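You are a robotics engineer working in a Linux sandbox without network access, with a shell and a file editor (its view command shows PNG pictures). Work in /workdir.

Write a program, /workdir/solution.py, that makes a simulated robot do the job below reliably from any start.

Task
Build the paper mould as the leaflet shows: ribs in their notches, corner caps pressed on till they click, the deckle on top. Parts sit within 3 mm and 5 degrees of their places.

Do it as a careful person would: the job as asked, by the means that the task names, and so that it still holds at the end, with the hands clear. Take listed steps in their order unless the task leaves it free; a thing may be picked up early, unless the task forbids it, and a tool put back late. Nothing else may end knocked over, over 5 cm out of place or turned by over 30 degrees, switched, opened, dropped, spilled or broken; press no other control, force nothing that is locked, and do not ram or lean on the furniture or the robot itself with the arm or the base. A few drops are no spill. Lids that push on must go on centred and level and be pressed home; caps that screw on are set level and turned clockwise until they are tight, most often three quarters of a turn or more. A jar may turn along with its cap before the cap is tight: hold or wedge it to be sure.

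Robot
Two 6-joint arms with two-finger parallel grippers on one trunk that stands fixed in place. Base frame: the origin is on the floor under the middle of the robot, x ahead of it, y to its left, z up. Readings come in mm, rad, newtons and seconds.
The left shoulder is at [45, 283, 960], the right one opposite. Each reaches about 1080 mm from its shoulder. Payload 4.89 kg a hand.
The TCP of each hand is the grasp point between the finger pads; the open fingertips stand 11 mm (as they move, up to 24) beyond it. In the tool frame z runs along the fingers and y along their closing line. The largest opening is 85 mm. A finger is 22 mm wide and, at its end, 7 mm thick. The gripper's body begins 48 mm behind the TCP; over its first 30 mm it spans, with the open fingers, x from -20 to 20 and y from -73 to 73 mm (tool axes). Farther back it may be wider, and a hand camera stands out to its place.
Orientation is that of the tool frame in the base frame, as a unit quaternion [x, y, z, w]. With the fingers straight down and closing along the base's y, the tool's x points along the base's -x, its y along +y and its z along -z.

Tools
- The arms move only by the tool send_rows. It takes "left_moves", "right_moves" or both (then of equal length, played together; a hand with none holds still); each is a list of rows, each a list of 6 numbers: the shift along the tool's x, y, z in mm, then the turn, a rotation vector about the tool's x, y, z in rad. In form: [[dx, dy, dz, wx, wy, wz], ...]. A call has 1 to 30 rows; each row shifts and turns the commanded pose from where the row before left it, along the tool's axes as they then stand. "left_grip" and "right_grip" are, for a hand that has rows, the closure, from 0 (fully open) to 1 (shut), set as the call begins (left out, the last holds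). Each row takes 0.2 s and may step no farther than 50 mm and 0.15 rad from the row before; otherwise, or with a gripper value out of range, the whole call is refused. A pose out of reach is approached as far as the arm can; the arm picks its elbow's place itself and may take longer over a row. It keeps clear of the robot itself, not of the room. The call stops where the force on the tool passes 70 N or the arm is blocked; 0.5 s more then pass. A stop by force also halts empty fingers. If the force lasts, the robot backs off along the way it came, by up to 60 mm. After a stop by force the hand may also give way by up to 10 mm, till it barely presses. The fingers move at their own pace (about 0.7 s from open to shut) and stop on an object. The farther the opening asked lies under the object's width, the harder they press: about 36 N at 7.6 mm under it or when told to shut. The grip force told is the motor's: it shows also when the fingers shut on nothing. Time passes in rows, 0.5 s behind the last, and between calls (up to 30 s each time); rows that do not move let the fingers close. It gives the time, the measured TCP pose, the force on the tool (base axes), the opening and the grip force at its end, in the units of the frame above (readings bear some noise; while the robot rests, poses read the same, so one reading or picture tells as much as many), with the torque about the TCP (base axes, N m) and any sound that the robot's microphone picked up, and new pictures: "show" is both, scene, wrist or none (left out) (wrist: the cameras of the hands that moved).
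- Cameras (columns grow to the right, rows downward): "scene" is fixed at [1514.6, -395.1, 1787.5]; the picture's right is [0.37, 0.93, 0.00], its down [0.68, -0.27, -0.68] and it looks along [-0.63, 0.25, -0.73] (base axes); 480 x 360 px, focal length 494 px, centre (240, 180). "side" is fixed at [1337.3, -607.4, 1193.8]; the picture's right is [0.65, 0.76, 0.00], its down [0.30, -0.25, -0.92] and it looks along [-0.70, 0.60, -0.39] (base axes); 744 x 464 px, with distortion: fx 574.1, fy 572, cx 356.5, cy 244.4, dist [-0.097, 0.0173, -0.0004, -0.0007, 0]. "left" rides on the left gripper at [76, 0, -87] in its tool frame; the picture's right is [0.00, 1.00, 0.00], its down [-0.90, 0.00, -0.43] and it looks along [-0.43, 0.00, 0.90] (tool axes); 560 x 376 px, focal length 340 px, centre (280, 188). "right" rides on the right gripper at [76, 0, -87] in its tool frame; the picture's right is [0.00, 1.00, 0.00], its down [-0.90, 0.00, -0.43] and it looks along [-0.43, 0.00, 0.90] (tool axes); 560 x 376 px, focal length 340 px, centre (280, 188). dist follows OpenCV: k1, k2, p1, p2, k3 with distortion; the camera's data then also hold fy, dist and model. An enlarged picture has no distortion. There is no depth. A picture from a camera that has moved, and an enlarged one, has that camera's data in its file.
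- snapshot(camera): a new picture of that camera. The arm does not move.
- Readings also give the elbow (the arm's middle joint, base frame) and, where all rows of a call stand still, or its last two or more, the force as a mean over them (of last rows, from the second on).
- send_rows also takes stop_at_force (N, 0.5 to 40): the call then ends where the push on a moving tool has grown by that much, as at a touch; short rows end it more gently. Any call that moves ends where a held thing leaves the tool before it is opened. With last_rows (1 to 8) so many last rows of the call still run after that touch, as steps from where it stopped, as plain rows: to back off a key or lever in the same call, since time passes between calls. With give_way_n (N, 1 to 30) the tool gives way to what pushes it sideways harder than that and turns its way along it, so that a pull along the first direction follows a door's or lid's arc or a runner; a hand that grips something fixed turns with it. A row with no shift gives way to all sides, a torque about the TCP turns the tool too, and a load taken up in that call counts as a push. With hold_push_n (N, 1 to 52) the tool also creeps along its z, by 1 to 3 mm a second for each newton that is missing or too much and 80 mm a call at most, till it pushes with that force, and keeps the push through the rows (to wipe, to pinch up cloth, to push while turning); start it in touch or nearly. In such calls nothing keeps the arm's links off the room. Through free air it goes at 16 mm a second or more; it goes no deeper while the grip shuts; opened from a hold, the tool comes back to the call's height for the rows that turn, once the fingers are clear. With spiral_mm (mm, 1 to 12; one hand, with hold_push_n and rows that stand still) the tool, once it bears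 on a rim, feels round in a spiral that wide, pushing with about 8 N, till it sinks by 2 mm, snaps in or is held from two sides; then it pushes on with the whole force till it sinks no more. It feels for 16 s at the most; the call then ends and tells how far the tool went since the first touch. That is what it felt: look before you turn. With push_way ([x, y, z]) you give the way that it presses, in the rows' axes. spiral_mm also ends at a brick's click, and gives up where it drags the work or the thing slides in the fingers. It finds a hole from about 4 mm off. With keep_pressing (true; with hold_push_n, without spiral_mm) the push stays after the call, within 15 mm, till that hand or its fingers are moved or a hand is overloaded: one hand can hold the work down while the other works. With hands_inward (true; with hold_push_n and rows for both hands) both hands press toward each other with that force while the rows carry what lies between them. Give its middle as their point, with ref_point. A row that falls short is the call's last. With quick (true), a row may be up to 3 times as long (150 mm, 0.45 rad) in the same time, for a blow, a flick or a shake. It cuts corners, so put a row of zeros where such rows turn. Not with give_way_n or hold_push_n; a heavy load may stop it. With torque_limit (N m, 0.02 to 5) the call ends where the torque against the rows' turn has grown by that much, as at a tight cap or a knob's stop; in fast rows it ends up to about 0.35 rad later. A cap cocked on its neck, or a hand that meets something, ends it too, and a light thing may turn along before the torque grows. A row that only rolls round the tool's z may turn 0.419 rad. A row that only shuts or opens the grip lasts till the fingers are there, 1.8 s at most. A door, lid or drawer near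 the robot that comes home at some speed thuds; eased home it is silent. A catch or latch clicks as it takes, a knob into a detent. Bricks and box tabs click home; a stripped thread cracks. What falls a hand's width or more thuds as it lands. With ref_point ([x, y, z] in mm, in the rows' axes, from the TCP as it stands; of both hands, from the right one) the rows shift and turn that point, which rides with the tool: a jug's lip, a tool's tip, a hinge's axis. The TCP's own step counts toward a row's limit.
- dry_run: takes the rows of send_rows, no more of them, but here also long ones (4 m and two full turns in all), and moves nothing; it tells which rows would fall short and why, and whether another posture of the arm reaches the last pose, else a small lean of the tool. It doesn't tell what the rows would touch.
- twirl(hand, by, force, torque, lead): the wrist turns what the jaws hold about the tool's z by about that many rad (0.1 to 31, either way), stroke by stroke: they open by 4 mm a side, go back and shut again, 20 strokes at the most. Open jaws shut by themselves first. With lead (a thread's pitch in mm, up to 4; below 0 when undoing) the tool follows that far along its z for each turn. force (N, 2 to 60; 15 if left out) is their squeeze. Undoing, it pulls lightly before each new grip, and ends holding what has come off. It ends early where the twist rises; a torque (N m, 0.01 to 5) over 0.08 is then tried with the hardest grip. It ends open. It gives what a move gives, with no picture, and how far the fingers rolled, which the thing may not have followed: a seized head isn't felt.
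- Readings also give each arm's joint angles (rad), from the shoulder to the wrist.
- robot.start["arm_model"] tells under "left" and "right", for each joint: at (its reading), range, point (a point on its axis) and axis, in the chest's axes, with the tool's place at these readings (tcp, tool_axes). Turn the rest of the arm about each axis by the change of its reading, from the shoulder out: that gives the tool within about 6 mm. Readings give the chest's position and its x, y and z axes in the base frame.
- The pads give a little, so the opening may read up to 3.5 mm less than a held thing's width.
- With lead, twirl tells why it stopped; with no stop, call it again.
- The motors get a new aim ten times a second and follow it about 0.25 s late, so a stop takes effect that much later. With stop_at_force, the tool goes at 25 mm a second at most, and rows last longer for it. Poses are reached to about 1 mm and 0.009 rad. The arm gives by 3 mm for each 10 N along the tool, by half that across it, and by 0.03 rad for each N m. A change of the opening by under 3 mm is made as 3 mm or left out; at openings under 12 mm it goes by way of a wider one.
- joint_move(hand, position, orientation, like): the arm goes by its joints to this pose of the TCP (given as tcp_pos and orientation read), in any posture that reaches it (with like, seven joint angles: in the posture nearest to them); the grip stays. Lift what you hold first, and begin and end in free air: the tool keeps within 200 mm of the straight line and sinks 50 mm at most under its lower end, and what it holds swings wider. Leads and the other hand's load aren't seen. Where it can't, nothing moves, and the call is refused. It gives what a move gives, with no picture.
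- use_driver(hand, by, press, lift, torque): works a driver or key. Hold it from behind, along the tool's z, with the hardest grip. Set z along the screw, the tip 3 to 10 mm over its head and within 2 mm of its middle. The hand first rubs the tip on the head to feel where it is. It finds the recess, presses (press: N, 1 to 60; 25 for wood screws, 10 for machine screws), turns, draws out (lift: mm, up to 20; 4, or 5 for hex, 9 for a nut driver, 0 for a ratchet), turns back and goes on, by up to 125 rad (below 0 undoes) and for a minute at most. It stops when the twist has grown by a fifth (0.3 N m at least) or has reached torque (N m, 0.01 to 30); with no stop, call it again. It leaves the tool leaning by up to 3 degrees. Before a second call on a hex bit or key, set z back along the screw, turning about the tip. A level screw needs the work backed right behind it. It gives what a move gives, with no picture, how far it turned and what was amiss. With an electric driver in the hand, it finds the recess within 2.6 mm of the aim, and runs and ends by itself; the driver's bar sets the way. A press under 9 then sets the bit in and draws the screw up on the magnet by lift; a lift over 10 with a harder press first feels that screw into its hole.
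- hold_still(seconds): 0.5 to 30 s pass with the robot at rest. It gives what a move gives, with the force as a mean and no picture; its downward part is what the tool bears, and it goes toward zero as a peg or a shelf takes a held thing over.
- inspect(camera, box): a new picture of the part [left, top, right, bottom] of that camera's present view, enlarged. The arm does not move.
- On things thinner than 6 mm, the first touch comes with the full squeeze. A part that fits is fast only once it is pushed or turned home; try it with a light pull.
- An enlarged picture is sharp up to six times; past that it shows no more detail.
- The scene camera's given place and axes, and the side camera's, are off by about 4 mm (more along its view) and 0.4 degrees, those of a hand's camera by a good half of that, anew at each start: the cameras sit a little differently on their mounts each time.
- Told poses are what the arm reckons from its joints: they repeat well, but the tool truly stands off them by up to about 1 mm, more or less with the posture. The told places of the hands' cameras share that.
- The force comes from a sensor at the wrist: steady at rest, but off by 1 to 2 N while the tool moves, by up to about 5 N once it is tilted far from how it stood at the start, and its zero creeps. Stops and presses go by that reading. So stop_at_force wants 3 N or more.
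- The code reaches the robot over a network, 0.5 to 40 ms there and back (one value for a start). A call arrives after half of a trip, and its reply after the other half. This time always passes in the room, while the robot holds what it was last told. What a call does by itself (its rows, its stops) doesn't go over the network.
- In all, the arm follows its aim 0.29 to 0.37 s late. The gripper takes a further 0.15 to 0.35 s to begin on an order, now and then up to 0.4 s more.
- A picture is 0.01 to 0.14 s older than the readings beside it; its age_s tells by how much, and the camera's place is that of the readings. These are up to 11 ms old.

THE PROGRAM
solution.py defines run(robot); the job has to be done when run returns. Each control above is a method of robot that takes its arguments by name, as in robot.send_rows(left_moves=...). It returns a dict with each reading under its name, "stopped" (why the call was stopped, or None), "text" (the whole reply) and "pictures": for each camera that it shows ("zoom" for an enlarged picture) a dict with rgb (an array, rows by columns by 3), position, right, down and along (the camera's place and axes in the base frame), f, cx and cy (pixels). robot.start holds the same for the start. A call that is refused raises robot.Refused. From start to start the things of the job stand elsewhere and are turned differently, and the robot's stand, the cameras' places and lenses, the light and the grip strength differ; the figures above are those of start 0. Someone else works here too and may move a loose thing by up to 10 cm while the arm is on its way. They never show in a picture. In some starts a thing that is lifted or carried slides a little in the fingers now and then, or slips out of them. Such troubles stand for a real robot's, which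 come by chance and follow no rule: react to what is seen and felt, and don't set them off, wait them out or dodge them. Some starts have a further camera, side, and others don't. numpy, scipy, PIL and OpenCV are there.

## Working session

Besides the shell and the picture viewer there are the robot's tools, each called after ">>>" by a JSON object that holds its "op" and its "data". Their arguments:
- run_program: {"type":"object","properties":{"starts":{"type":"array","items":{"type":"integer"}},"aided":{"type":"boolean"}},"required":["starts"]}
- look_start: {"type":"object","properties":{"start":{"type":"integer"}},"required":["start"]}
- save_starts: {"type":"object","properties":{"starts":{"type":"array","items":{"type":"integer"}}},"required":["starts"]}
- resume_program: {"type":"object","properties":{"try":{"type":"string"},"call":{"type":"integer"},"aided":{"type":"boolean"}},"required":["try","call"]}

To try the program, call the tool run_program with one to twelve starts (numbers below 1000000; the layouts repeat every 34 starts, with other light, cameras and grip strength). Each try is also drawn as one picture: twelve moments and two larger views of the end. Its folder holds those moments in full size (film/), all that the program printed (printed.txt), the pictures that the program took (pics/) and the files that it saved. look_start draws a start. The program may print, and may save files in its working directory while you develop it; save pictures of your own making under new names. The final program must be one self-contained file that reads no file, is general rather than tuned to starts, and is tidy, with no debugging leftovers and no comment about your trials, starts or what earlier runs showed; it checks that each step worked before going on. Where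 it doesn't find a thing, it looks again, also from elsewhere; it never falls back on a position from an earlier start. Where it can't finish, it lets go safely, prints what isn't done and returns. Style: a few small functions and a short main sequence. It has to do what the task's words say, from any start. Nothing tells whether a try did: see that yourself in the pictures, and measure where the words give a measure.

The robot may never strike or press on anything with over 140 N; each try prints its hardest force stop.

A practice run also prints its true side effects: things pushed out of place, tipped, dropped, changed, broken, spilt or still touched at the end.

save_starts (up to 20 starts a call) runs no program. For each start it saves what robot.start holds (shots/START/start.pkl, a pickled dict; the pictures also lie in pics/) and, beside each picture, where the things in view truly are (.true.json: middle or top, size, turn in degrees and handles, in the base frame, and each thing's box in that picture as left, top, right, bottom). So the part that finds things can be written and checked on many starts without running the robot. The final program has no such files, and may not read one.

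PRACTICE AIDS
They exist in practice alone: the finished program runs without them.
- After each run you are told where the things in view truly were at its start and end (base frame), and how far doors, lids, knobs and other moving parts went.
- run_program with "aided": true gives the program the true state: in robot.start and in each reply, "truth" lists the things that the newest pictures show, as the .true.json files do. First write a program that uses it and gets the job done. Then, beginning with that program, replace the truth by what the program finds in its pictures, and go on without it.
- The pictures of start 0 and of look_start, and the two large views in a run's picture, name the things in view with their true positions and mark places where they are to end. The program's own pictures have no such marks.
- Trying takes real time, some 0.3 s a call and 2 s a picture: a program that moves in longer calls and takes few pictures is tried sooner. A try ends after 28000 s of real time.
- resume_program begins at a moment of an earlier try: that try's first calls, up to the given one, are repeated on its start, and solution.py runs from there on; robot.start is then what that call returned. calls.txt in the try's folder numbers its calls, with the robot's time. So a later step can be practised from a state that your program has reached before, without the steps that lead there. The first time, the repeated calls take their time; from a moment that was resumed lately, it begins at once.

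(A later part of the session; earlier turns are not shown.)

>>> {"op": "run_program", "data": {"starts": [244,213,214,215,216,217,218,219,220,221,222,223]}}

```text
start 244: the program ran to its end; ended at 699 s after 536 calls; force stops 0; side effects: none; picture: runs/039_start244/film.png
truly, at the start (base frame, mm): labelled side rail middle [600.0, -49.0, 759.0], turned 0.0 degrees; plain side rail middle [606.0, 104.0, 759.0], turned -1.0 degrees; end rail middle [598.0, -153.0, 751.0], turned 72.0 degrees; end rail middle [382.0, -111.0, 751.0], turned 16.0 degrees; mould rib middle [783.0, -130.0, 747.0], turned -59.0 degrees; mould rib middle [784.0, -203.0, 747.0], turned 82.0 degrees; mould rib middle [944.0, -141.0, 747.0], turned 165.0 degrees; mould rib middle [889.0, -125.0, 747.0], turned 174.0 degrees; wire screen middle [371.0, 86.0, 757.0], turned 4.0 degrees; deckle frame middle [869.0, 62.0, 746.0], turned 8.0 degrees; corner cap middle [521.0, -7.0, 750.0], turned -82.0 degrees; corner cap middle [278.0, -106.0, 748.0], turned -161.0 degrees; corner cap middle [242.0, -56.0, 748.0], turned 65.0 degrees; corner cap middle [617.0, -89.0, 748.0], turned 130.0 degrees; mould leaflet middle [585.0, 321.0, 873.0], turned 9.0 degrees
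truly, at the end (base frame, mm): labelled side rail middle [602.0, -50.0, 759.0], turned 0.0 degrees; plain side rail middle [603.0, 88.0, 759.0], turned 180.0 degrees; end rail middle [696.0, 19.0, 753.0], turned 0.0 degrees; end rail middle [508.0, 20.0, 753.0], turned 0.0 degrees; mould rib middle [551.0, 18.0, 757.0], turned 0.0 degrees; mould rib middle [585.0, 19.0, 757.0], turned 180.0 degrees; mould rib middle [653.0, 18.0, 757.0], turned 180.0 degrees; mould rib middle [620.0, 19.0, 757.0], turned 180.0 degrees; wire screen middle [602.0, 20.0, 765.0], turned 0.0 degrees; deckle frame middle [602.0, 19.0, 773.0], turned 0.0 degrees; corner cap middle [508.0, -49.0, 775.0], turned -82.0 degrees; corner cap middle [696.0, -50.0, 775.0], turned -161.0 degrees; corner cap middle [697.0, 88.0, 775.0], turned 65.0 degrees; corner cap middle [509.0, 89.0, 775.0], turned 144.0 degrees; mould leaflet middle [570.0, 355.0, 873.0], turned 2.0 degrees
rib 2: the rib is not in the fingers
The mould is built.

start 213: the program ran to its end; ended at 915 s after 567 calls; force stops 0; side effects: none; picture: runs/039_start213/film.png
truly, at the start (base frame, mm): labelled side rail middle [681.0, 55.0, 759.0], turned -109.0 degrees; plain side rail middle [660.0, -198.0, 757.0], turned 3.0 degrees; end rail middle [443.0, -81.0, 751.0], turned -2.0 degrees; end rail middle [332.0, -104.0, 751.0], turned 116.0 degrees; mould rib middle [600.0, 41.0, 749.0], turned -169.0 degrees; mould rib middle [903.0, -134.0, 747.0], turned -160.0 degrees; mould rib middle [745.0, -135.0, 747.0], turned -108.0 degrees; mould rib middle [987.0, -109.0, 747.0], turned 4.0 degrees; wire screen middle [315.0, 113.0, 757.0], turned -3.0 degrees; deckle frame middle [855.0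, 79.0, 746.0], turned 1.0 degrees; corner cap middle [591.0, -118.0, 748.0], turned -156.0 degrees; corner cap middle [528.0, -44.0, 750.0], turned 149.0 degrees; corner cap middle [496.0, 60.0, 750.0], turned -164.0 degrees; mould leaflet middle [674.0, 311.0, 873.0], turned 3.0 degrees
truly, at the end (base frame, mm): labelled side rail middle [599.0, -50.0, 759.0], turned 0.0 degrees; plain side rail middle [653.0, -164.0, 754.0], turned 12.0 degrees; end rail middle [443.0, -81.0, 751.0], turned -2.0 degrees; end rail middle [332.0, -104.0, 751.0], turned 116.0 degrees; mould rib middle [586.0, -142.0, 744.0], turned -82.0 degrees; mould rib middle [903.0, -134.0, 747.0], turned -160.0 degrees; mould rib middle [747.0, -129.0, 747.0], turned -108.0 degrees; mould rib middle [987.0, -109.0, 747.0], turned 4.0 degrees; wire screen middle [315.0, 113.0, 757.0], turned -3.0 degrees; deckle frame middle [855.0, 79.0, 746.0], turned 1.0 degrees; corner cap middle [591.0, -118.0, 748.0], turned -156.0 degrees; corner cap middle [523.0, -108.0, 748.0], turned 149.0 degrees; corner cap middle [396.0, -28.0, 748.0], turned -164.0 degrees
plain side rail: the left arm did not get to [599.  88. 830.]: stopped in row 5 (left hand): the held thing left the tool; the commanded pose is now the measured one
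plain side rail: the right arm did not get to [599.  88. 829.]: stopped in row 6 (right hand): the held thing left the tool; the commanded pose is now the measured one
plain side rail: the fallen side rail cannot be set upright
plain side rail: no loose side rail is in sight
plain side rail: no loose side rail is in sight
plain side rail: the frame is no longer where it was
Not done: plain side rail, end rail 1, end rail 2, rib 1, rib 2, rib 3, rib 4, screen, cap 1, cap 2, cap 3, cap 4, deckle

start 214: the program ran to its end; ended at 775 s after 537 calls; force stops 0; side effects: none; picture: runs/039_start214/film.png
truly, at the start (base frame, mm): labelled side rail middle [768.0, -4.0, 759.0], turned -96.0 degrees; plain side rail middle [654.0, -216.0, 757.0], turned 29.0 degrees; end rail middle [530.0, -158.0, 751.0], turned 0.0 degrees; end rail middle [455.0, -139.0, 751.0], turned -2.0 degrees; mould rib middle [692.0, 10.0, 749.0], turned -166.0 degrees; mould rib middle [830.0, -153.0, 748.0], turned -164.0 degrees; mould rib middle [943.0, -168.0, 747.0], turned -11.0 degrees; mould rib middle [1007.0, -163.0, 747.0], turned 168.0 degrees; wire screen middle [443.0, 44.0, 757.0], turned 2.0 degrees; deckle frame middle [991.0, 33.0, 746.0], turned 10.0 degrees; corner cap middle [382.0, -177.0, 748.0], turned 159.0 degrees; corner cap middle [630.0, -60.0, 750.0], turned 106.0 degrees; corner cap middle [665.0, -100.0, 750.0], turned 166.0 degrees; corner cap middle [396.0, -238.0, 748.0], turned -122.0 degrees; mould leaflet middle [637.0, 246.0, 873.0], turned 2.0 degrees
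truly, at the end (base frame, mm): labelled side rail middle [700.0, -99.0, 759.0], turned 0.0 degrees; plain side rail middle [699.0, 40.0, 759.0], turned 180.0 degrees; end rail middle [605.0, -30.0, 753.0], turned 0.0 degrees; end rail middle [793.0, -30.0, 753.0], turned 0.0 degrees; mould rib middle [649.0, -30.0, 757.0], turned 0.0 degrees; mould rib middle [683.0, -30.0, 757.0], turned -180.0 degrees; mould rib middle [717.0, -30.0, 757.0], turned 0.0 degrees; mould rib middle [751.0, -31.0, 757.0], turned -180.0 degrees; wire screen middle [700.0, -30.0, 765.0], turned 0.0 degrees; deckle frame middle [700.0, -29.0, 773.0], turned 0.0 degrees; corner cap middle [794.0, -99.0, 775.0], turned 159.0 degrees; corner cap middle [606.0, -99.0, 775.0], turned 106.0 degrees; corner cap middle [605.0, 40.0, 775.0], turned 167.0 degrees; corner cap middle [793.0, 40.0, 775.0], turned -122.0 degrees
rib 1: the rib does not sit in the fingers
The mould is built.

start 215: the program ran to its end; ended at 859 s after 619 calls; force stops 0; side effects: none; picture: runs/039_start215/film.png
truly, at the start (base frame, mm): labelled side rail middle [628.0, 15.0, 759.0], turned -9.0 degrees; plain side rail middle [706.0, -120.0, 757.0], turned 174.0 degrees; end rail middle [485.0, -53.0, 751.0], turned -3.0 degrees; end rail middle [386.0, -64.0, 751.0], turned -2.0 degrees; mould rib middle [727.0, -44.0, 747.0], turned 83.0 degrees; mould rib middle [576.0, 85.0, 749.0], turned -109.0 degrees; mould rib middle [790.0, 157.0, 748.0], turned 167.0 degrees; mould rib middle [699.0, 154.0, 749.0], turned 148.0 degrees; wire screen middle [411.0, 151.0, 757.0], turned 1.0 degrees; deckle frame middle [949.0, 21.0, 746.0], turned 66.0 degrees; corner cap middle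 [536.0, -70.0, 748.0], turned 27.0 degrees; corner cap middle [328.0, -164.0, 748.0], turned -91.0 degrees; corner cap middle [625.0, -63.0, 748.0], turned -131.0 degrees; corner cap middle [432.0, -41.0, 748.0], turned -172.0 degrees; mould leaflet middle [595.0, 359.0, 873.0], turned -4.0 degrees
truly, at the end (base frame, mm): labelled side rail middle [652.0, 0.0, 759.0], turned 0.0 degrees; plain side rail middle [650.0, 139.0, 759.0], turned -180.0 degrees; end rail middle [556.0, 70.0, 753.0], turned 1.0 degrees; end rail middle [745.0, 70.0, 753.0], turned 0.0 degrees; mould rib middle [634.0, 68.0, 757.0], turned -179.0 degrees; mould rib middle [600.0, 69.0, 757.0], turned 1.0 degrees; mould rib middle [702.0, 70.0, 757.0], turned -179.0 degrees; mould rib middle [668.0, 70.0, 757.0], turned -179.0 degrees; wire screen middle [651.0, 69.0, 765.0], turned 0.0 degrees; deckle frame middle [651.0, 70.0, 773.0], turned 0.0 degrees; corner cap middle [558.0, 0.0, 775.0], turned 27.0 degrees; corner cap middle [744.0, 139.0, 775.0], turned -92.0 degrees; corner cap middle [556.0, 139.0, 775.0], turned -131.0 degrees; corner cap middle [746.0, 0.0, 775.0], turned -172.0 degrees; mould leaflet middle [595.0, 359.0, 873.0], turned -4.0 degrees
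rib 3: the fingers met something on the way to the rib
rib 3: the rib does not go into its place
The mould is built.

start 216: the program ran to its end; ended at 625 s after 450 calls; force stops 0; side effects: none; picture: runs/039_start216/film.png
truly, at the start (base frame, mm): labelled side rail middle [650.0, -49.0, 759.0], turned 0.0 degrees; plain side rail middle [698.0, -133.0, 757.0], turned -175.0 degrees; end rail middle [481.0, -127.0, 751.0], turned -4.0 degrees; end rail middle [416.0, -109.0, 751.0], turned 4.0 degrees; mould rib middle [832.0, -115.0, 747.0], turned -7.0 degrees; mould rib middle [618.0, 66.0, 749.0], turned 93.0 degrees; mould rib middle [884.0, -97.0, 747.0], turned 15.0 degrees; mould rib middle [980.0, -97.0, 747.0], turned 53.0 degrees; wire screen middle [384.0, 82.0, 757.0], turned -5.0 degrees; deckle frame middle [916.0, 93.0, 746.0], turned 13.0 degrees; corner cap middle [334.0, -50.0, 748.0], turned 38.0 degrees; corner cap middle [337.0, -195.0, 748.0], turned 147.0 degrees; corner cap middle [530.0, -115.0, 748.0], turned -85.0 degrees; corner cap middle [653.0, 33.0, 750.0], turned -36.0 degrees; mould leaflet middle [520.0, 319.0, 873.0], turned -1.0 degrees
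truly, at the end (base frame, mm): labelled side rail middle [651.0, -49.0, 759.0], turned 0.0 degrees; plain side rail middle [652.0, 89.0, 759.0], turned 180.0 degrees; end rail middle [557.0, 21.0, 753.0], turned 0.0 degrees; end rail middle [745.0, 20.0, 753.0], turned 0.0 degrees; mould rib middle [634.0, 20.0, 757.0], turned 0.0 degrees; mould rib middle [601.0, 20.0, 757.0], turned 180.0 degrees; mould rib middle [668.0, 19.0, 757.0], turned 0.0 degrees; mould rib middle [703.0, 21.0, 757.0], turned 0.0 degrees; wire screen middle [651.0, 20.0, 765.0], turned 0.0 degrees; deckle frame middle [651.0, 20.0, 773.0], turned 0.0 degrees; corner cap middle [745.0, -49.0, 775.0], turned 39.0 degrees; corner cap middle [746.0, 89.0, 775.0], turned 147.0 degrees; corner cap middle [557.0, -49.0, 775.0], turned -87.0 degrees; corner cap middle [558.0, 90.0, 775.0], turned -36.0 degrees; mould leaflet middle [520.0, 319.0, 873.0], turned -1.0 degrees
The mould is built.

start 217: the program ran to its end; ended at 717 s after 489 calls; force stops 0; side effects: none; picture: runs/039_start217/film.png
truly, at the start (base frame, mm): labelled side rail middle [622.0, -98.0, 759.0], turned 169.0 degrees; plain side rail middle [554.0, -198.0, 757.0], turned 179.0 degrees; end rail middle [502.0, 53.0, 753.0], turned 161.0 degrees; end rail middle [360.0, -140.0, 751.0], turned 78.0 degrees; mould rib middle [867.0, -172.0, 747.0], turned -177.0 degrees; mould rib middle [589.0, 85.0, 749.0], turned 155.0 degrees; mould rib middle [981.0, -138.0, 747.0], turned 45.0 degrees; mould rib middle [783.0, -174.0, 747.0], turned -15.0 degrees; wire screen middle [335.0, 16.0, 757.0], turned 1.0 degrees; deckle frame middle [845.0, 20.0, 746.0], turned 0.0 degrees; corner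 cap middle [488.0, -240.0, 748.0], turned 164.0 degrees; corner cap middle [488.0, -159.0, 748.0], turned 25.0 degrees; corner cap middle [325.0, -213.0, 748.0], turned -179.0 degrees; corner cap middle [277.0, -206.0, 748.0], turned -155.0 degrees; mould leaflet middle [631.0, 271.0, 873.0], turned -1.0 degrees
truly, at the end (base frame, mm): labelled side rail middle [600.0, -99.0, 759.0], turned 0.0 degrees; plain side rail middle [600.0, 39.0, 759.0], turned 180.0 degrees; end rail middle [694.0, -30.0, 753.0], turned -180.0 degrees; end rail middle [506.0, -30.0, 753.0], turned 180.0 degrees; mould rib middle [617.0, -31.0, 757.0], turned 180.0 degrees; mould rib middle [549.0, -31.0, 757.0], turned 180.0 degrees; mould rib middle [651.0, -30.0, 757.0], turned 0.0 degrees; mould rib middle [583.0, -31.0, 757.0], turned 0.0 degrees; wire screen middle [600.0, -30.0, 765.0], turned 0.0 degrees; deckle frame middle [600.0, -31.0, 773.0], turned 0.0 degrees; corner cap middle [506.0, 39.0, 775.0], turned 164.0 degrees; corner cap middle [506.0, -99.0, 775.0], turned 24.0 degrees; corner cap middle [694.0, -99.0, 775.0], turned -179.0 degrees; corner cap middle [694.0, 39.0, 775.0], turned -155.0 degrees
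labelled side rail: the side rail is no longer where it was
The mould is built.

start 218: the program ran to its end; ended at 678 s after 510 calls; force stops 0; side effects: none; picture: runs/039_start218/film.png
truly, at the start (base frame, mm): labelled side rail middle [648.0, 5.0, 759.0], turned -3.0 degrees; plain side rail middle [688.0, -102.0, 757.0], turned -157.0 degrees; end rail middle [585.0, 118.0, 753.0], turned 0.0 degrees; end rail middle [432.0, -57.0, 751.0], turned -12.0 degrees; mould rib middle [825.0, -33.0, 747.0], turned 3.0 degrees; mould rib middle [894.0, -69.0, 747.0], turned 0.0 degrees; mould rib middle [1007.0, 21.0, 747.0], turned -102.0 degrees; mould rib middle [1001.0, -36.0, 747.0], turned -97.0 degrees; wire screen middle [425.0, 145.0, 757.0], turned 0.0 degrees; deckle frame middle [922.0, 145.0, 746.0], turned -5.0 degrees; corner cap middle [512.0, -136.0, 748.0], turned 121.0 degrees; corner cap middle [338.0, -27.0, 748.0], turned 24.0 degrees; corner cap middle [681.0, 47.0, 750.0], turned 83.0 degrees; corner cap middle [350.0, -114.0, 748.0], turned 69.0 degrees; mould leaflet middle [568.0, 370.0, 873.0], turned 6.0 degrees; wire rest middle [425.0, 145.0, 748.0], turned 0.0 degrees
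truly, at the end (base frame, mm): labelled side rail middle [652.0, 0.0, 759.0], turned 0.0 degrees; plain side rail middle [651.0, 138.0, 759.0], turned 180.0 degrees; end rail middle [745.0, 69.0, 753.0], turned -180.0 degrees; end rail middle [557.0, 69.0, 753.0], turned 0.0 degrees; mould rib middle [600.0, 68.0, 757.0], turned 0.0 degrees; mould rib middle [635.0, 68.0, 757.0], turned 0.0 degrees; mould rib middle [703.0, 68.0, 757.0], turned 0.0 degrees; mould rib middle [668.0, 70.0, 757.0], turned 0.0 degrees; wire screen middle [651.0, 69.0, 765.0], turned 0.0 degrees; deckle frame middle [651.0, 69.0, 773.0], turned 0.0 degrees; corner cap middle [746.0, 0.0, 775.0], turned 127.0 degrees; corner cap middle [557.0, 138.0, 775.0], turned 24.0 degrees; corner cap middle [558.0, 0.0, 775.0], turned 82.0 degrees; corner cap middle [745.0, 138.0, 775.0], turned 73.0 degrees; mould leaflet middle [568.0, 370.0, 873.0], turned 6.0 degrees
The mould is built.

start 219: the program ran to its end; ended at 691 s after 524 calls; force stops 0; side effects: none; picture: runs/039_start219/film.png
truly, at the start (base frame, mm): labelled side rail middle [604.0, -144.0, 759.0], turned 0.0 degrees; plain side rail middle [573.0, -229.0, 757.0], turned -164.0 degrees; end rail middle [416.0, -205.0, 751.0], turned -1.0 degrees; end rail middle [327.0, -193.0, 751.0], turned -9.0 degrees; mould rib middle [598.0, -60.0, 749.0], turned -99.0 degrees; mould rib middle [956.0, 23.0, 747.0], turned 170.0 degrees; mould rib middle [847.0, -200.0, 747.0], turned 23.0 degrees; mould rib middle [1013.0, -164.0, 747.0], turned -8.0 degrees; wire screen middle [351.0, 4.0, 757.0], turned -4.0 degrees; deckle frame middle [782.0, 1.0, 748.0], turned 96.0 degrees; corner cap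 middle [574.0, -294.0, 748.0], turned -35.0 degrees; corner cap middle [608.0, 64.0, 748.0], turned -3.0 degrees; corner cap middle [500.0, -95.0, 750.0], turned 32.0 degrees; mould leaflet middle [664.0, 237.0, 873.0], turned 2.0 degrees
truly, at the end (base frame, mm): labelled side rail middle [599.0, -150.0, 759.0], turned 0.0 degrees; plain side rail middle [600.0, -11.0, 759.0], turned 180.0 degrees; end rail middle [505.0, -80.0, 753.0], turned -1.0 degrees; end rail middle [694.0, -81.0, 753.0], turned 0.0 degrees; mould rib middle [549.0, -82.0, 757.0], turned 0.0 degrees; mould rib middle [617.0, -81.0, 757.0], turned 179.0 degrees; mould rib middle [583.0, -82.0, 757.0], turned -1.0 degrees; mould rib middle [651.0, -80.0, 757.0], turned 0.0 degrees; wire screen middle [600.0, -80.0, 765.0], turned 0.0 degrees; deckle frame middle [600.0, -81.0, 778.0], turned 180.0 degrees; corner cap middle [693.0, -150.0, 775.0], turned -35.0 degrees; corner cap middle [506.0, -11.0, 775.0], turned 1.0 degrees; corner cap middle [505.0, -150.0, 775.0], turned 32.0 degrees
The mould is built.

start 220: the program ran to its end; ended at 828 s after 577 calls; force stops 0; side effects: none; picture: runs/039_start220/film.png
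truly, at the start (base frame, mm): labelled side rail middle [705.0, 193.0, 759.0], turned 92.0 degrees; plain side rail middle [761.0, -58.0, 757.0], turned -172.0 degrees; end rail middle [493.0, 19.0, 751.0], turned -1.0 degrees; end rail middle [599.0, 233.0, 752.0], turned 55.0 degrees; mould rib middle [603.0, 91.0, 749.0], turned -83.0 degrees; mould rib middle [604.0, 25.0, 749.0], turned -87.0 degrees; mould rib middle [967.0, -69.0, 747.0], turned 74.0 degrees; mould rib middle [952.0, 20.0, 747.0], turned -133.0 degrees; wire screen middle [377.0, 213.0, 757.0], turned -10.0 degrees; deckle frame middle [912.0, 195.0, 746.0], turned 4.0 degrees; corner cap middle [592.0, -46.0, 748.0], turned 102.0 degrees; mould leaflet middle [655.0, 452.0, 873.0], turned -1.0 degrees
truly, at the end (base frame, mm): labelled side rail middle [650.0, 50.0, 759.0], turned 0.0 degrees; plain side rail middle [650.0, 188.0, 759.0], turned -180.0 degrees; end rail middle [556.0, 120.0, 753.0], turned 0.0 degrees; end rail middle [744.0, 120.0, 753.0], turned 180.0 degrees; mould rib middle [633.0, 119.0, 757.0], turned 0.0 degrees; mould rib middle [599.0, 118.0, 757.0], turned 0.0 degrees; mould rib middle [701.0, 120.0, 757.0], turned 0.0 degrees; mould rib middle [667.0, 119.0, 757.0], turned -180.0 degrees; wire screen middle [649.0, 120.0, 765.0], turned 0.0 degrees; deckle frame middle [649.0, 119.0, 773.0], turned 0.0 degrees; corner cap middle [556.0, 188.0, 775.0], turned -4.0 degrees; corner cap middle [744.0, 188.0, 775.0], turned 2.0 degrees; corner cap middle [556.0, 50.0, 775.0], turned 102.0 degrees; mould leaflet middle [655.0, 452.0, 873.0], turned -1.0 degrees
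plain side rail: the side rail is not in the fingers
end rail 1: the end rail is not in the fingers
The mould is built.

start 221: the program ran to its end; ended at 717 s after 502 calls; force stops 0; side effects: none; picture: runs/039_start221/film.png
truly, at the start (base frame, mm): labelled side rail middle [600.0, -99.0, 759.0], turned 0.0 degrees; plain side rail middle [663.0, -204.0, 757.0], turned -38.0 degrees; end rail middle [447.0, -179.0, 751.0], turned 0.0 degrees; end rail middle [618.0, 112.0, 751.0], turned -123.0 degrees; mould rib middle [872.0, -115.0, 747.0], turned -33.0 degrees; mould rib middle [791.0, -179.0, 747.0], turned 13.0 degrees; mould rib middle [603.0, -42.0, 749.0], turned 106.0 degrees; mould rib middle [948.0, -243.0, 747.0], turned 98.0 degrees; wire screen middle [350.0, 67.0, 757.0], turned 7.0 degrees; deckle frame middle [878.0, 51.0, 746.0], turned 5.0 degrees; corner cap middle [329.0, -68.0, 748.0], turned -116.0 degrees; corner cap middle [316.0, -148.0, 748.0], turned 175.0 degrees; corner cap middle [254.0, -197.0, 748.0], turned 87.0 degrees; corner cap middle [528.0, 26.0, 750.0], turned 21.0 degrees; mould leaflet middle [577.0, 292.0, 873.0], turned -1.0 degrees; wire rest middle [350.0, 67.0, 748.0], turned 7.0 degrees
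truly, at the end (base frame, mm): labelled side rail middle [601.0, -98.0, 759.0], turned 0.0 degrees; plain side rail middle [601.0, 40.0, 759.0], turned 180.0 degrees; end rail middle [507.0, -29.0, 753.0], turned 0.0 degrees; end rail middle [695.0, -30.0, 753.0], turned 0.0 degrees; mould rib middle [618.0, -30.0, 757.0], turned 0.0 degrees; mould rib middle [584.0, -29.0, 757.0], turned 0.0 degrees; mould rib middle [550.0, -28.0, 757.0], turned 0.0 degrees; mould rib middle [652.0, -30.0, 757.0], turned 180.0 degrees; wire screen middle [601.0, -29.0, 765.0], turned 0.0 degrees; deckle frame middle [601.0, -29.0, 773.0], turned 0.0 degrees; corner cap middle [507.0, -98.0, 775.0], turned -116.0 degrees; corner cap middle [695.0, -98.0, 775.0], turned 176.0 degrees; corner cap middle [695.0, 40.0, 775.0], turned 88.0 degrees; corner cap middle [507.0, 41.0, 775.0], turned 20.0 degrees; mould leaflet middle [577.0, 292.0, 873.0], turned -1.0 degrees
labelled side rail: the side rail is not in its place
The mould is built.

start 222: the program ran to its end; ended at 645 s after 469 calls; force stops 0; side effects: none; picture: runs/039_start222/film.png
truly, at the start (base frame, mm): labelled side rail middle [584.0, 55.0, 759.0], turned -20.0 degrees; plain side rail middle [693.0, -175.0, 757.0], turned -4.0 degrees; end rail middle [431.0, -123.0, 751.0], turned 7.0 degrees; end rail middle [381.0, -130.0, 751.0], turned -2.0 degrees; mould rib middle [538.0, -54.0, 749.0], turned -73.0 degrees; mould rib middle [734.0, -78.0, 747.0], turned -47.0 degrees; mould rib middle [881.0, -100.0, 747.0], turned -10.0 degrees; mould rib middle [958.0, -127.0, 747.0], turned 15.0 degrees; wire screen middle [322.0, 92.0, 757.0], turned -1.0 degrees; deckle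 frame middle [885.0, 69.0, 746.0], turned 1.0 degrees; corner cap middle [485.0, -185.0, 748.0], turned 43.0 degrees; corner cap middle [294.0, -59.0, 748.0], turned 142.0 degrees; corner cap middle [503.0, -114.0, 748.0], turned 28.0 degrees; corner cap middle [288.0, -111.0, 748.0], turned 97.0 degrees; mould leaflet middle [630.0, 319.0, 873.0], turned 9.0 degrees
truly, at the end (base frame, mm): labelled side rail middle [601.0, -50.0, 759.0], turned 0.0 degrees; plain side rail middle [599.0, 88.0, 759.0], turned -180.0 degrees; end rail middle [505.0, 19.0, 753.0], turned 1.0 degrees; end rail middle [693.0, 20.0, 753.0], turned 1.0 degrees; mould rib middle [549.0, 18.0, 757.0], turned 1.0 degrees; mould rib middle [583.0, 17.0, 757.0], turned 1.0 degrees; mould rib middle [617.0, 18.0, 757.0], turned 1.0 degrees; mould rib middle [651.0, 18.0, 757.0], turned 1.0 degrees; wire screen middle [600.0, 19.0, 765.0], turned 0.0 degrees; deckle frame middle [600.0, 20.0, 773.0], turned 1.0 degrees; corner cap middle [695.0, -49.0, 775.0], turned 42.0 degrees; corner cap middle [505.0, 88.0, 775.0], turned 142.0 degrees; corner cap middle [507.0, -51.0, 775.0], turned 29.0 degrees; corner cap middle [693.0, 89.0, 775.0], turned 96.0 degrees
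The mould is built.

start 223: the program ran to its end; ended at 607 s after 429 calls; force stops 0; side effects: none; picture: runs/039_start223/film.png
truly, at the start (base frame, mm): labelled side rail middle [601.0, -41.0, 759.0], turned -3.0 degrees; plain side rail middle [605.0, -176.0, 757.0], turned 168.0 degrees; end rail middle [432.0, -111.0, 751.0], turned -3.0 degrees; end rail middle [352.0, -108.0, 751.0], turned 1.0 degrees; mould rib middle [752.0, -120.0, 747.0], turned 3.0 degrees; mould rib middle [633.0, 50.0, 749.0], turned 48.0 degrees; mould rib middle [893.0, -40.0, 747.0], turned -78.0 degrees; mould rib middle [865.0, -142.0, 747.0], turned -102.0 degrees; wire screen middle [312.0, 82.0, 757.0], turned 8.0 degrees; deckle frame middle [864.0, 96.0, 746.0], turned -12.0 degrees; corner cap middle [232.0, -92.0, 748.0], turned -118.0 degrees; corner cap middle [274.0, -88.0, 748.0], turned 176.0 degrees; corner cap middle [507.0, -117.0, 748.0], turned -36.0 degrees; corner cap middle [270.0, -119.0, 748.0], turned -20.0 degrees; mould leaflet middle [607.0, 336.0, 873.0], turned -6.0 degrees
truly, at the end (base frame, mm): labelled side rail middle [599.0, -48.0, 759.0], turned 0.0 degrees; plain side rail middle [599.0, 90.0, 759.0], turned -180.0 degrees; end rail middle [505.0, 20.0, 753.0], turned 0.0 degrees; end rail middle [693.0, 21.0, 753.0], turned 0.0 degrees; mould rib middle [582.0, 20.0, 757.0], turned 0.0 degrees; mould rib middle [548.0, 20.0, 757.0], turned 180.0 degrees; mould rib middle [650.0, 21.0, 757.0], turned 0.0 degrees; mould rib middle [616.0, 21.0, 757.0], turned 0.0 degrees; wire screen middle [599.0, 21.0, 765.0], turned 0.0 degrees; deckle frame middle [599.0, 20.0, 773.0], turned 0.0 degrees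; corner cap middle [693.0, 90.0, 775.0], turned -118.0 degrees; corner cap middle [505.0, 89.0, 775.0], turned 177.0 degrees; corner cap middle [506.0, -49.0, 776.0], turned -36.0 degrees; corner cap middle [693.0, -48.0, 775.0], turned -19.0 degrees; mould leaflet middle [607.0, 336.0, 873.0], turned -6.0 degrees
The mould is built.
```

```bash
cd /workdir; cat src/f_main.py; tail -45 runs/039_start219/calls.txt | tr '\n' ';'; ls runs/039_start219/pics | grep png | sort -n | tail -12; ls runs/039_start219/film
```

```text
# ---------------------------------------------------------------- the screen, carried between both hands

SCREEN_GAP, SCREEN_TIPS, SCREEN_SQUEEZE = 62.0, 4.0, 14.0
SCREEN_SPREAD = [1.5, 4, 2, 0.02, 0.02, 0.02]
HOLES = np.c_[CORNERS, np.zeros(4)]
SCREEN_PLAY, SCREEN_ROOM = 3.5, 31.0


def screen_holds():
    """Pairs of tool poses in the screen's frame, with the fingers' narrow sides at two opposite edges."""
    for lean, (turn, half) in itertools.product((0, -0.15, 0.15), ((np.pi / 2, 80), (0, 105), (np.pi, 105))):
        height = fingertip_reach(SCREEN_GAP) - SCREEN_TIPS - 28 * abs(lean)
        yield np.array([turned(z=turn) @ turned(x=lean) @ turned(z=side) @ shifted(half + 11, 0, height)
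                        @ turned(z=np.pi) @ FINGERS_DOWN for side in (0, np.pi)])


def screen_way(start, seat):
    """The stops of the screen from where it lies to above its seat."""
    above = raised(seat, LEAD["screen"] + 8)
    lifted = raised(start, above[2, 3] - start[2, 3])
    return [lifted, lying((lifted[0, 3] + above[0, 3]) / 2, *above[1:3, 3], yaw_of(above)), above]


def edge_room(tools, things):
    """How far the fingers stay from the things as they come down beside the screen's edges."""
    return finger_room(tools @ shifted(x=SCREEN_PLAY), SCREEN_GAP - 2 * FINGER_PLAY, things).min()


def clear_edges(bench, screen, tools):
    """Lays aside the loose parts that the fingers would meet beside the screen."""
    for part in list(bench.loose):
        if part is not screen and edge_room(tools, [part]) < 4 and not set_aside(bench, part):
            raise Trouble(f"a {part.kind} is in the way of the screen")
    bench.at_hand = screen


def push_screen_back(bench):
    """Slides the screen back on its rest where it leaves too little room beside the frame."""
    screen = bench.loose_screen
    if not screen or bench.site.plan_distance(screen.outline).min() > SCREEN_ROOM - 3:
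        return
    edges = [tool for hold in itertools.islice(screen_holds(), 2) for tool in hold]
    edge = min(edges, key=lambda tool: np.linalg.norm((screen.pose @ tool)[:3, 3] - bench.mat.place))
    push = way_clear(screen, bench.site, -(screen.pose @ edge)[:3, 0], SCREEN_ROOM)
    ways = [(arm, edge @ shifted(x=SCREEN_PLAY) @ turned(z=flip)) for flip in (0, np.pi) for arm in bench.arms[::-1]]
    ways = [(arm, tool) for arm, tool in ways
            if arm.can_take([shifted(*s) @ screen.pose @ tool for s in (0 * UP, LOOK_HEIGHT * UP, push)]).all()]
    if not ways:
        raise Trouble("neither arm can push the screen back")
    arm, tool = ways[0]
    DEBUG("push", screen, push, arm.side, tool)
    clear_edges(bench, screen, screen.pose @ edge[None])
    arm.travel(raised(screen.pose @ tool, LOOK_HEIGHT))
    arm.set_gap(SCREEN_GAP)
    refit(bench, screen, arm.view())
    arm.catch_up()
    arm.slide(raised(levelled(screen.pose) @ tool, 25))
    stopped = arm.rise(-25, 4.0, stop_at_force=7) or arm.slide(shifted(*push + SCREEN_PLAY * unit(push)) @ arm.aim, 3.0)
    arm.slide(shifted(*-2 * unit(push)) @ arm.aim)
    arm.rise(LOOK_HEIGHT)
    arm.set_gap(85)
    if stopped:
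        raise Trouble("the fingers met something beside the screen")
    screen.pose = shifted(*push) @ screen.pose
    refit(bench, screen, arm.view())


def screen_hold_cost(bench, screen, seat, hold):
    stops = [raised(screen.pose, LOOK_HEIGHT), screen.pose] + screen_way(screen.pose, seat) + [raised(seat, 5)]
    way = np.array([pose for a, b in zip(stops, stops[1:]) for pose in glide(a, b, 30)])
    paths = [way @ tool @ shifted(x=SCREEN_PLAY) for tool in hold]
    left, right = (arm.posture(path)[2] for arm, path in zip(bench.arms, paths))
    apart = distance_between(left, right)
    room = edge_room(screen.pose @ hold, bench.built.values())
    if room < 1 or apart.min() < 20 or not all(arm.can_take(path).all() for arm, path in zip(bench.arms, paths)):
        return np.inf
    leaflet = min((bench.leaflet_gap(balls[..., :3]) - balls[..., 3]).min() for balls in (left, right))
    return max(0, 25 - leaflet) / 10 + 12 * np.linalg.norm(hold[0, :2, 2]) + abs(hold[0, 0, 3]) / 200


def move_both(bench, goals, pace, **options):
    count = max(len(glide(arm.aim, goal, pace)) for arm, goal in zip(bench.arms, goals))
    return bench.send({arm: glide(arm.aim, goal, pace, count=count) for arm, goal in zip(bench.arms, goals)}, **options)


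def holds_screen(bench, screen):
    left, right = bench.arms
    width = np.linalg.norm(left.pose[:3, 3] - right.pose[:3, 3]) - 22
    DEBUG("carry", width, left.force, right.force, left.pose[2, 3], right.pose[2, 3])
    return np.abs(2 * screen.shape.half - width).min() < 3.5


def carry_screen(bench, screen, stops, pace=4.0, rows=1):
    """Carries the screen from stop to stop, the hands pressing on its edges."""
    for stop in stops:
        poses = glide(screen.pose, stop, pace, count=rows)
        for i in range(0, len(poses), 30):
            changes = np.array(poses[i:i + 30]) @ np.linalg.inv(screen.pose)
            paths = {arm: list(changes @ arm.aim) for arm in bench.arms}
            bench.send(paths, hold_push_n=SCREEN_SQUEEZE, hands_inward=True)
            screen.pose = changes[-1] @ screen.pose
            if not holds_screen(bench, screen):
                raise Trouble("the hands have no hold on the screen")


def measure_screen_side(arm, tool, views):
    """The screen's pose as seen beside one of the hands that hold it; tool is that hand's pose on the screen."""
    touch, trials = arm.pose @ shifted(z=tool[2, 3]), []
    for height in 1.2 * np.arange(-3, 4):
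        screen = Thing("screen", raised(arm.pose @ np.linalg.inv(tool), height))
        search([screen], views[:1], [], 5.0, (1,), touch)
        trials.append((fit([screen], views, [], SCREEN_SPREAD, (3, 2.5, 2, 1.5, 1, 0.6, 0.4), touch), screen.pose))
    fitting, pose = max(trials, key=lambda trial: trial[0])
    DEBUG("screen", pose, fitting, views)
    if fitting < 0.6:
        raise Trouble("the screen has slipped")
    return pose


def pose_on(points):
    """The pose that best puts the screen's four holes on these points."""
    pose = shifted(*points.mean(0))
    pose[:3, :3] = Rotation.align_vectors(points - points.mean(0), HOLES)[0].as_matrix()
    return pose


def sight_screen(bench, screen, hold, seat):
    """Each camera measures the two holes and pins on its side; gives the seat as the screen must meet it."""
    holes, pins = np.zeros((2, 4, 3))
    for arm, tool in zip(bench.arms, hold):
        near = np.argsort(np.linalg.norm(HOLES - tool[:3, 3], axis=1))[:2]
        views = [arm.view()] + [arm.view(point, 3.0) for point in apply(screen.pose, HOLES[near])]
        holes[near] = apply(measure_screen_side(arm, tool, views), HOLES[near])
        measure_frame(bench, views)
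        pins[near] = apply(seat(), HOLES[near])
    DEBUG("holes", (pins - holes).ravel())
    screen.pose = pose_on(holes)
    return pose_on(pins)


def thread_screen(bench, screen, hold, seat):
    """Lines the held screen up over the pins and lowers it on to them, as far as the fingertips allow."""
    def sink(depth):
        carry_screen(bench, screen, [raised(screen.pose, -depth)], 1.0, 3)
        return sum(arm.force[2] for arm in bench.arms)

    for attempt in range(12):
        goal = sight_screen(bench, screen, hold, seat)
        misses = apply(screen.pose, HOLES) - apply(goal, HOLES)
        height = misses[:, 2].mean()
        if attempt and np.linalg.norm(misses[:, :2], axis=1).max() < 0.5 + 0.1 * attempt:
            free = sum(arm.force[2] for arm in bench.arms)
            borne = sink(height - 8.5) - free
            DEBUG("threaded", height, borne)
            if borne < 2 + 0.2 * attempt:
                tips = min(arm.pose[2, 3] for arm in bench.arms) - fingertip_reach(SCREEN_GAP)
                sink(max(tips - goal[2, 3] - 1.5, 1.5))
                return
        carry_screen(bench, screen, [raised(goal, LEAD["screen"])], 2.0, 4)
    raise Trouble("the screen does not go on to the pins")


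def lay_screen(bench, screen, seat):
    """Takes the screen between both hands and sets it on the pins; back on its rest if that fails."""
    screen.pose = levelled(screen.pose @ turned(z=np.pi * (np.cos(yaw_of(screen.pose) - yaw_of(seat())) < 0)))
    hold = min(screen_holds(), key=partial(screen_hold_cost, bench, screen, seat()))
    if np.isinf(screen_hold_cost(bench, screen, seat(), hold)):
        raise Trouble("no hold takes the screen to its place")
    DEBUG("screen hold", list(hold))
    beside = hold @ shifted(x=SCREEN_PLAY)
    clear_edges(bench, screen, np.vstack([screen.pose @ hold, raised(seat(), 5) @ hold]))
    for arm, tool in zip(bench.arms, beside):
        arm.travel(raised(screen.pose @ tool, LOOK_HEIGHT), together=arm is bench.arms[1])
        arm.set_gap(SCREEN_GAP)
    for arm in bench.arms:
        refit(bench, screen, arm.view())
        arm.catch_up()
    origin = screen.pose = levelled(screen.pose)
    move_both(bench, raised(origin @ beside, 25), 20.0)
    if move_both(bench, origin @ beside, 4.0, stop_at_force=7):
        raise Trouble("the fingers met something on the way to the screen")
    try:
        carry_screen(bench, screen, [origin], rows=8)
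        carry_screen(bench, screen, screen_way(origin, seat()))
        thread_screen(bench, screen, hold, seat)
    except Trouble:
        if holds_screen(bench, screen):
            carry_screen(bench, screen, screen_way(origin, seat())[::-1] + [raised(origin, 1)])
        raise
    finally:
        move_both(bench, [arm.aim @ shifted(x=9) for arm in bench.arms], 2.0)
        move_both(bench, [raised(arm.aim, LOOK_HEIGHT) for arm in bench.arms], 20.0)
        for arm in bench.arms:
            arm.set_gap(85)
            arm.catch_up()
    screen.pose = seat()


# ---------------------------------------------------------------- the leaflet's steps

CREEP = 1.2  # allowance for the frame sliding away from the robot under the presses


def leaflet_steps(bench):
    """Kind and seat of each part in turn, by name; a seat follows the side rails as last measured."""
    def on_rails(x, height=0.0):
        first, second = bench.built["labelled side rail"], bench.built["plain side rail"]
        return np.array([apply(first.pose, [x, 0, height]), apply(second.pose, [-x, 0, height])])

    def across(x, height):
        a, b = on_rails(x, height)
        return lying(*(a + b) / 2, np.arctan2(b[1] - a[1], b[0] - a[0]))

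    def on_pin(x, y, height):
        return shifted(*on_rails(x, height)[int(y > 0)])

    def on_pins(height):
        return levelled(pose_on(np.vstack([on_rails(x, height) for x in (-PIN_X, PIN_X)])))

    top = FRAME_HEIGHT + SCREEN_THICKNESS
    steps = [("labelled side rail", "side rail", lambda: bench.mat.pose @ shifted(-CREEP, -PIN_Y, MAT_THICKNESS)),
             ("plain side rail", "side rail",
              lambda: levelled(bench.built["labelled side rail"].pose) @ shifted(y=2 * PIN_Y) @ turned(z=np.pi))]
    steps += [(f"end rail {i + 1}", "end rail", partial(across, x, 0)) for i, x in enumerate((-PIN_X, PIN_X))]
    steps += [(f"rib {i + 1}", "rib", partial(across, x, NOTCH_FLOOR)) for i, x in enumerate(NOTCHES)]
    steps += [("screen", "screen", partial(on_pins, FRAME_HEIGHT))]
    steps += [(f"cap {i + 1}", "cap", partial(on_pin, x, y, top)) for i, (x, y) in enumerate(CORNERS)]
    steps += [("deckle", "deckle", partial(on_pins, top))]
    return {name: (kind, seat) for name, kind, seat in steps}


def clear_site(bench, keep, seat):
    """Lays aside the loose parts, but for this one, that are in the way of its seat or of later ones."""
    place = Thing(keep.kind, seat)
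    for _ in range(2):
        others = [part for part in bench.loose if part is not keep and part.kind != "screen"]
        for part in others:
            if place.plan_distance(part.outline).min() < 16:
                moved = set_aside(bench, part) or make_room_for(bench, part) and set_aside(bench, part)
                if not moved and bench.site.plan_distance(part.outline).min() < 2:
                    set_aside(bench, part, [place])
            elif part.kind != keep.kind and bench.site.plan_distance(part.outline).min() < 20:
                set_aside(bench, part)
    for part in others:
        if place.plan_distance(part.outline).min() < 2:
            raise Trouble(f"a {part.kind} lies in the way and cannot be moved")


def choose_part(bench, name, kind, seat):
    """The loose part to fit next: one that can go straight to the seat, if need be after it is laid down anew."""
    if not any(part.kind == kind for part in bench.loose):
        bench.find_missing_parts()
    choice = sorted([part for part in bench.loose if part.kind == kind], key=lambda part: offset_from(part, seat))
    if not choice:
        raise Trouble(f"no loose {kind} is in sight")
    if name == "labelled side rail":
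        choice = [bench.labelled_rail()]
    clear_site(bench, choice[0], seat)
    for part in choice:
        if kind == "screen" or offset_from(part, seat) < 2 or move_to_seat(bench, part, seat):
            return part
    for part in choice:
        if set_aside(bench, part):
            return part
    raise Trouble(f"no hold takes a {kind} to its place")


def do_step(bench, steps, name):
    """Fits one part and checks that it is in its place."""
    kind, seat = steps[name]
    for part in bench.loose:
        if part.kind in LIES:
            stand_up(bench, part)
    if kind == "end rail":
        true_up(bench, bench.built["plain side rail"], steps["plain side rail"][1])
    part = choose_part(bench, name, kind, seat())
    clear_site(bench, part, seat())
    if len(bench.built) < 2:
        push_screen_back(bench)
    bench.at_hand = part
    if offset_from(part, seat()) > 2:
        (lay_screen if kind == "screen" else fit_in)(bench, part, seat)
    if kind == "cap" and not bench.clicked():
        press_cap(bench, seat())
    if not is_seated(bench, part, seat):
        raise Trouble(f"the {kind} is not in its place")
    bench.loose.remove(part)
    bench.built[name], bench.at_hand, bench.setbacks = part, None, 0
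    bench.heard.clear()


def free_hands(bench):
    for arm in bench.arms:
        if not arm.parked:
            put_back(arm)


def came_to_rest_in(bench, kind, seat):
    """Tells if a part that is not accounted for has ended up in this seat, and notes it if so."""
    part = Thing(kind, seat())
    bench.loose.append(part)
    try:
        if is_seated(bench, part, seat) and (
                kind in ("screen", "cap") or fit([part], bench.side_views(part), bench.parts, LEVEL_SPREAD) > 0.65):
            return True
    except Trouble:
        pass
    bench.loose.remove(part)
    return False


def take_stock(bench, kind, seat):
    """After a setback: frees the hands, then finds the frame and the part that was being handled."""
    free_hands(bench)
    part, bench.at_hand = bench.at_hand, None
    doubted = [other for other in bench.loose if other is part or other.kind == kind and bench.setbacks > 1]
    bench.loose = [other for other in bench.loose if other not in doubted]
    near_seat = part and part.kind == kind and offset_from(part, seat()) < 15
    seated = near_seat and came_to_rest_in(bench, kind, seat)
    if near_seat and not seated and kind == "deckle":
        pat_down(bench, seat())
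        seated = came_to_rest_in(bench, kind, seat)
    if not seated and kind != "deckle":
        find_frame(bench)
    if not seated and part and part.kind in LIES:
        bench.find_lost_part(part)
    if bench.missing():
        bench.find_missing_parts(near=part and part.place)


def build(bench, steps):
    """Does the steps in their order, taking stock and trying again after each setback."""
    failed = None
    for _ in range(3 * len(steps)):
        try:
            if failed:
                take_stock(bench, *steps[failed])
            failed = next((name for name in steps if name not in bench.built), None)
            if failed is None:
                return
            DEBUG("STEP", failed)
            do_step(bench, steps, failed)
            failed = None
        except (Trouble, bench.robot.Refused) as trouble:
            DEBUG("TROUBLE", trouble)
            print(f"{failed}: {trouble}")
            bench.setbacks += 1
            if bench.setbacks > 5:
                return


def withdraw(bench):
    """Sets down whatever is still held and takes the arms away from the work."""
    try:
        free_hands(bench)
        for arm in bench.arms:
            arm.park()
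    except (Trouble, bench.robot.Refused) as trouble:
        print("The arms are not parked:", trouble)


def run(robot):
    bench = Bench(robot)
    DEBUG("bench", bench)
    steps = leaflet_steps(bench)
    try:
        bench.survey()
        build(bench, steps)
    except (Trouble, robot.Refused) as trouble:
        print("Stopped:", trouble)
    finally:
        withdraw(bench)
        undone = [name for name in steps if name not in bench.built]
        print("Not done: " + ", ".join(undone) if undone else "The mould is built.")
480 629.0 s snapshot;481 629.0 s inspect;482 633.1 s send_rows;483 634.3 s send_rows;484 636.1 s send_rows;485 637.7 s send_rows;486 639.5 s send_rows;487 641.0 s send_rows;488 642.7 s send_rows;489 644.7 s send_rows;490 646.7 s send_rows;491 648.5 s send_rows;492 650.1 s send_rows;493 651.7 s send_rows;494 651.7 s snapshot;495 651.7 s inspect;496 656.1 s send_rows;497 656.1 s snapshot;498 658.9 s send_rows;499 658.9 s snapshot;500 660.6 s send_rows;501 661.6 s send_rows;502 663.8 s send_rows;503 665.0 s send_rows;504 666.0 s send_rows;505 669.2 s send_rows;506 669.2 s snapshot;507 671.0 s send_rows;508 671.0 s snapshot;509 671.0 s inspect;510 672.7 s send_rows;511 672.7 s snapshot;512 672.7 s inspect;513 677.0 s send_rows;514 678.6 s send_rows;515 680.4 s send_rows;516 682.0 s send_rows;517 683.5 s send_rows;518 683.5 s snapshot;519 683.5 s inspect;520 683.5 s inspect;521 684.5 s send_rows;522 686.3 s send_rows;523 687.1 s send_rows;524 690.7 s send_rows;541_right.png
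542_zoom.png
544_right.png
546_right.png
554_right.png
556_right.png
557_zoom.png
559_right.png
560_zoom.png
566_right.png
567_zoom.png
568_zoom.png
00_0s.png
01_24s.png
02_66s.png
03_100s.png
04_125s.png
05_156s.png
06_219s.png
07_280s.png
08_351s.png
09_434s.png
10_597s.png
11_691s.png
```

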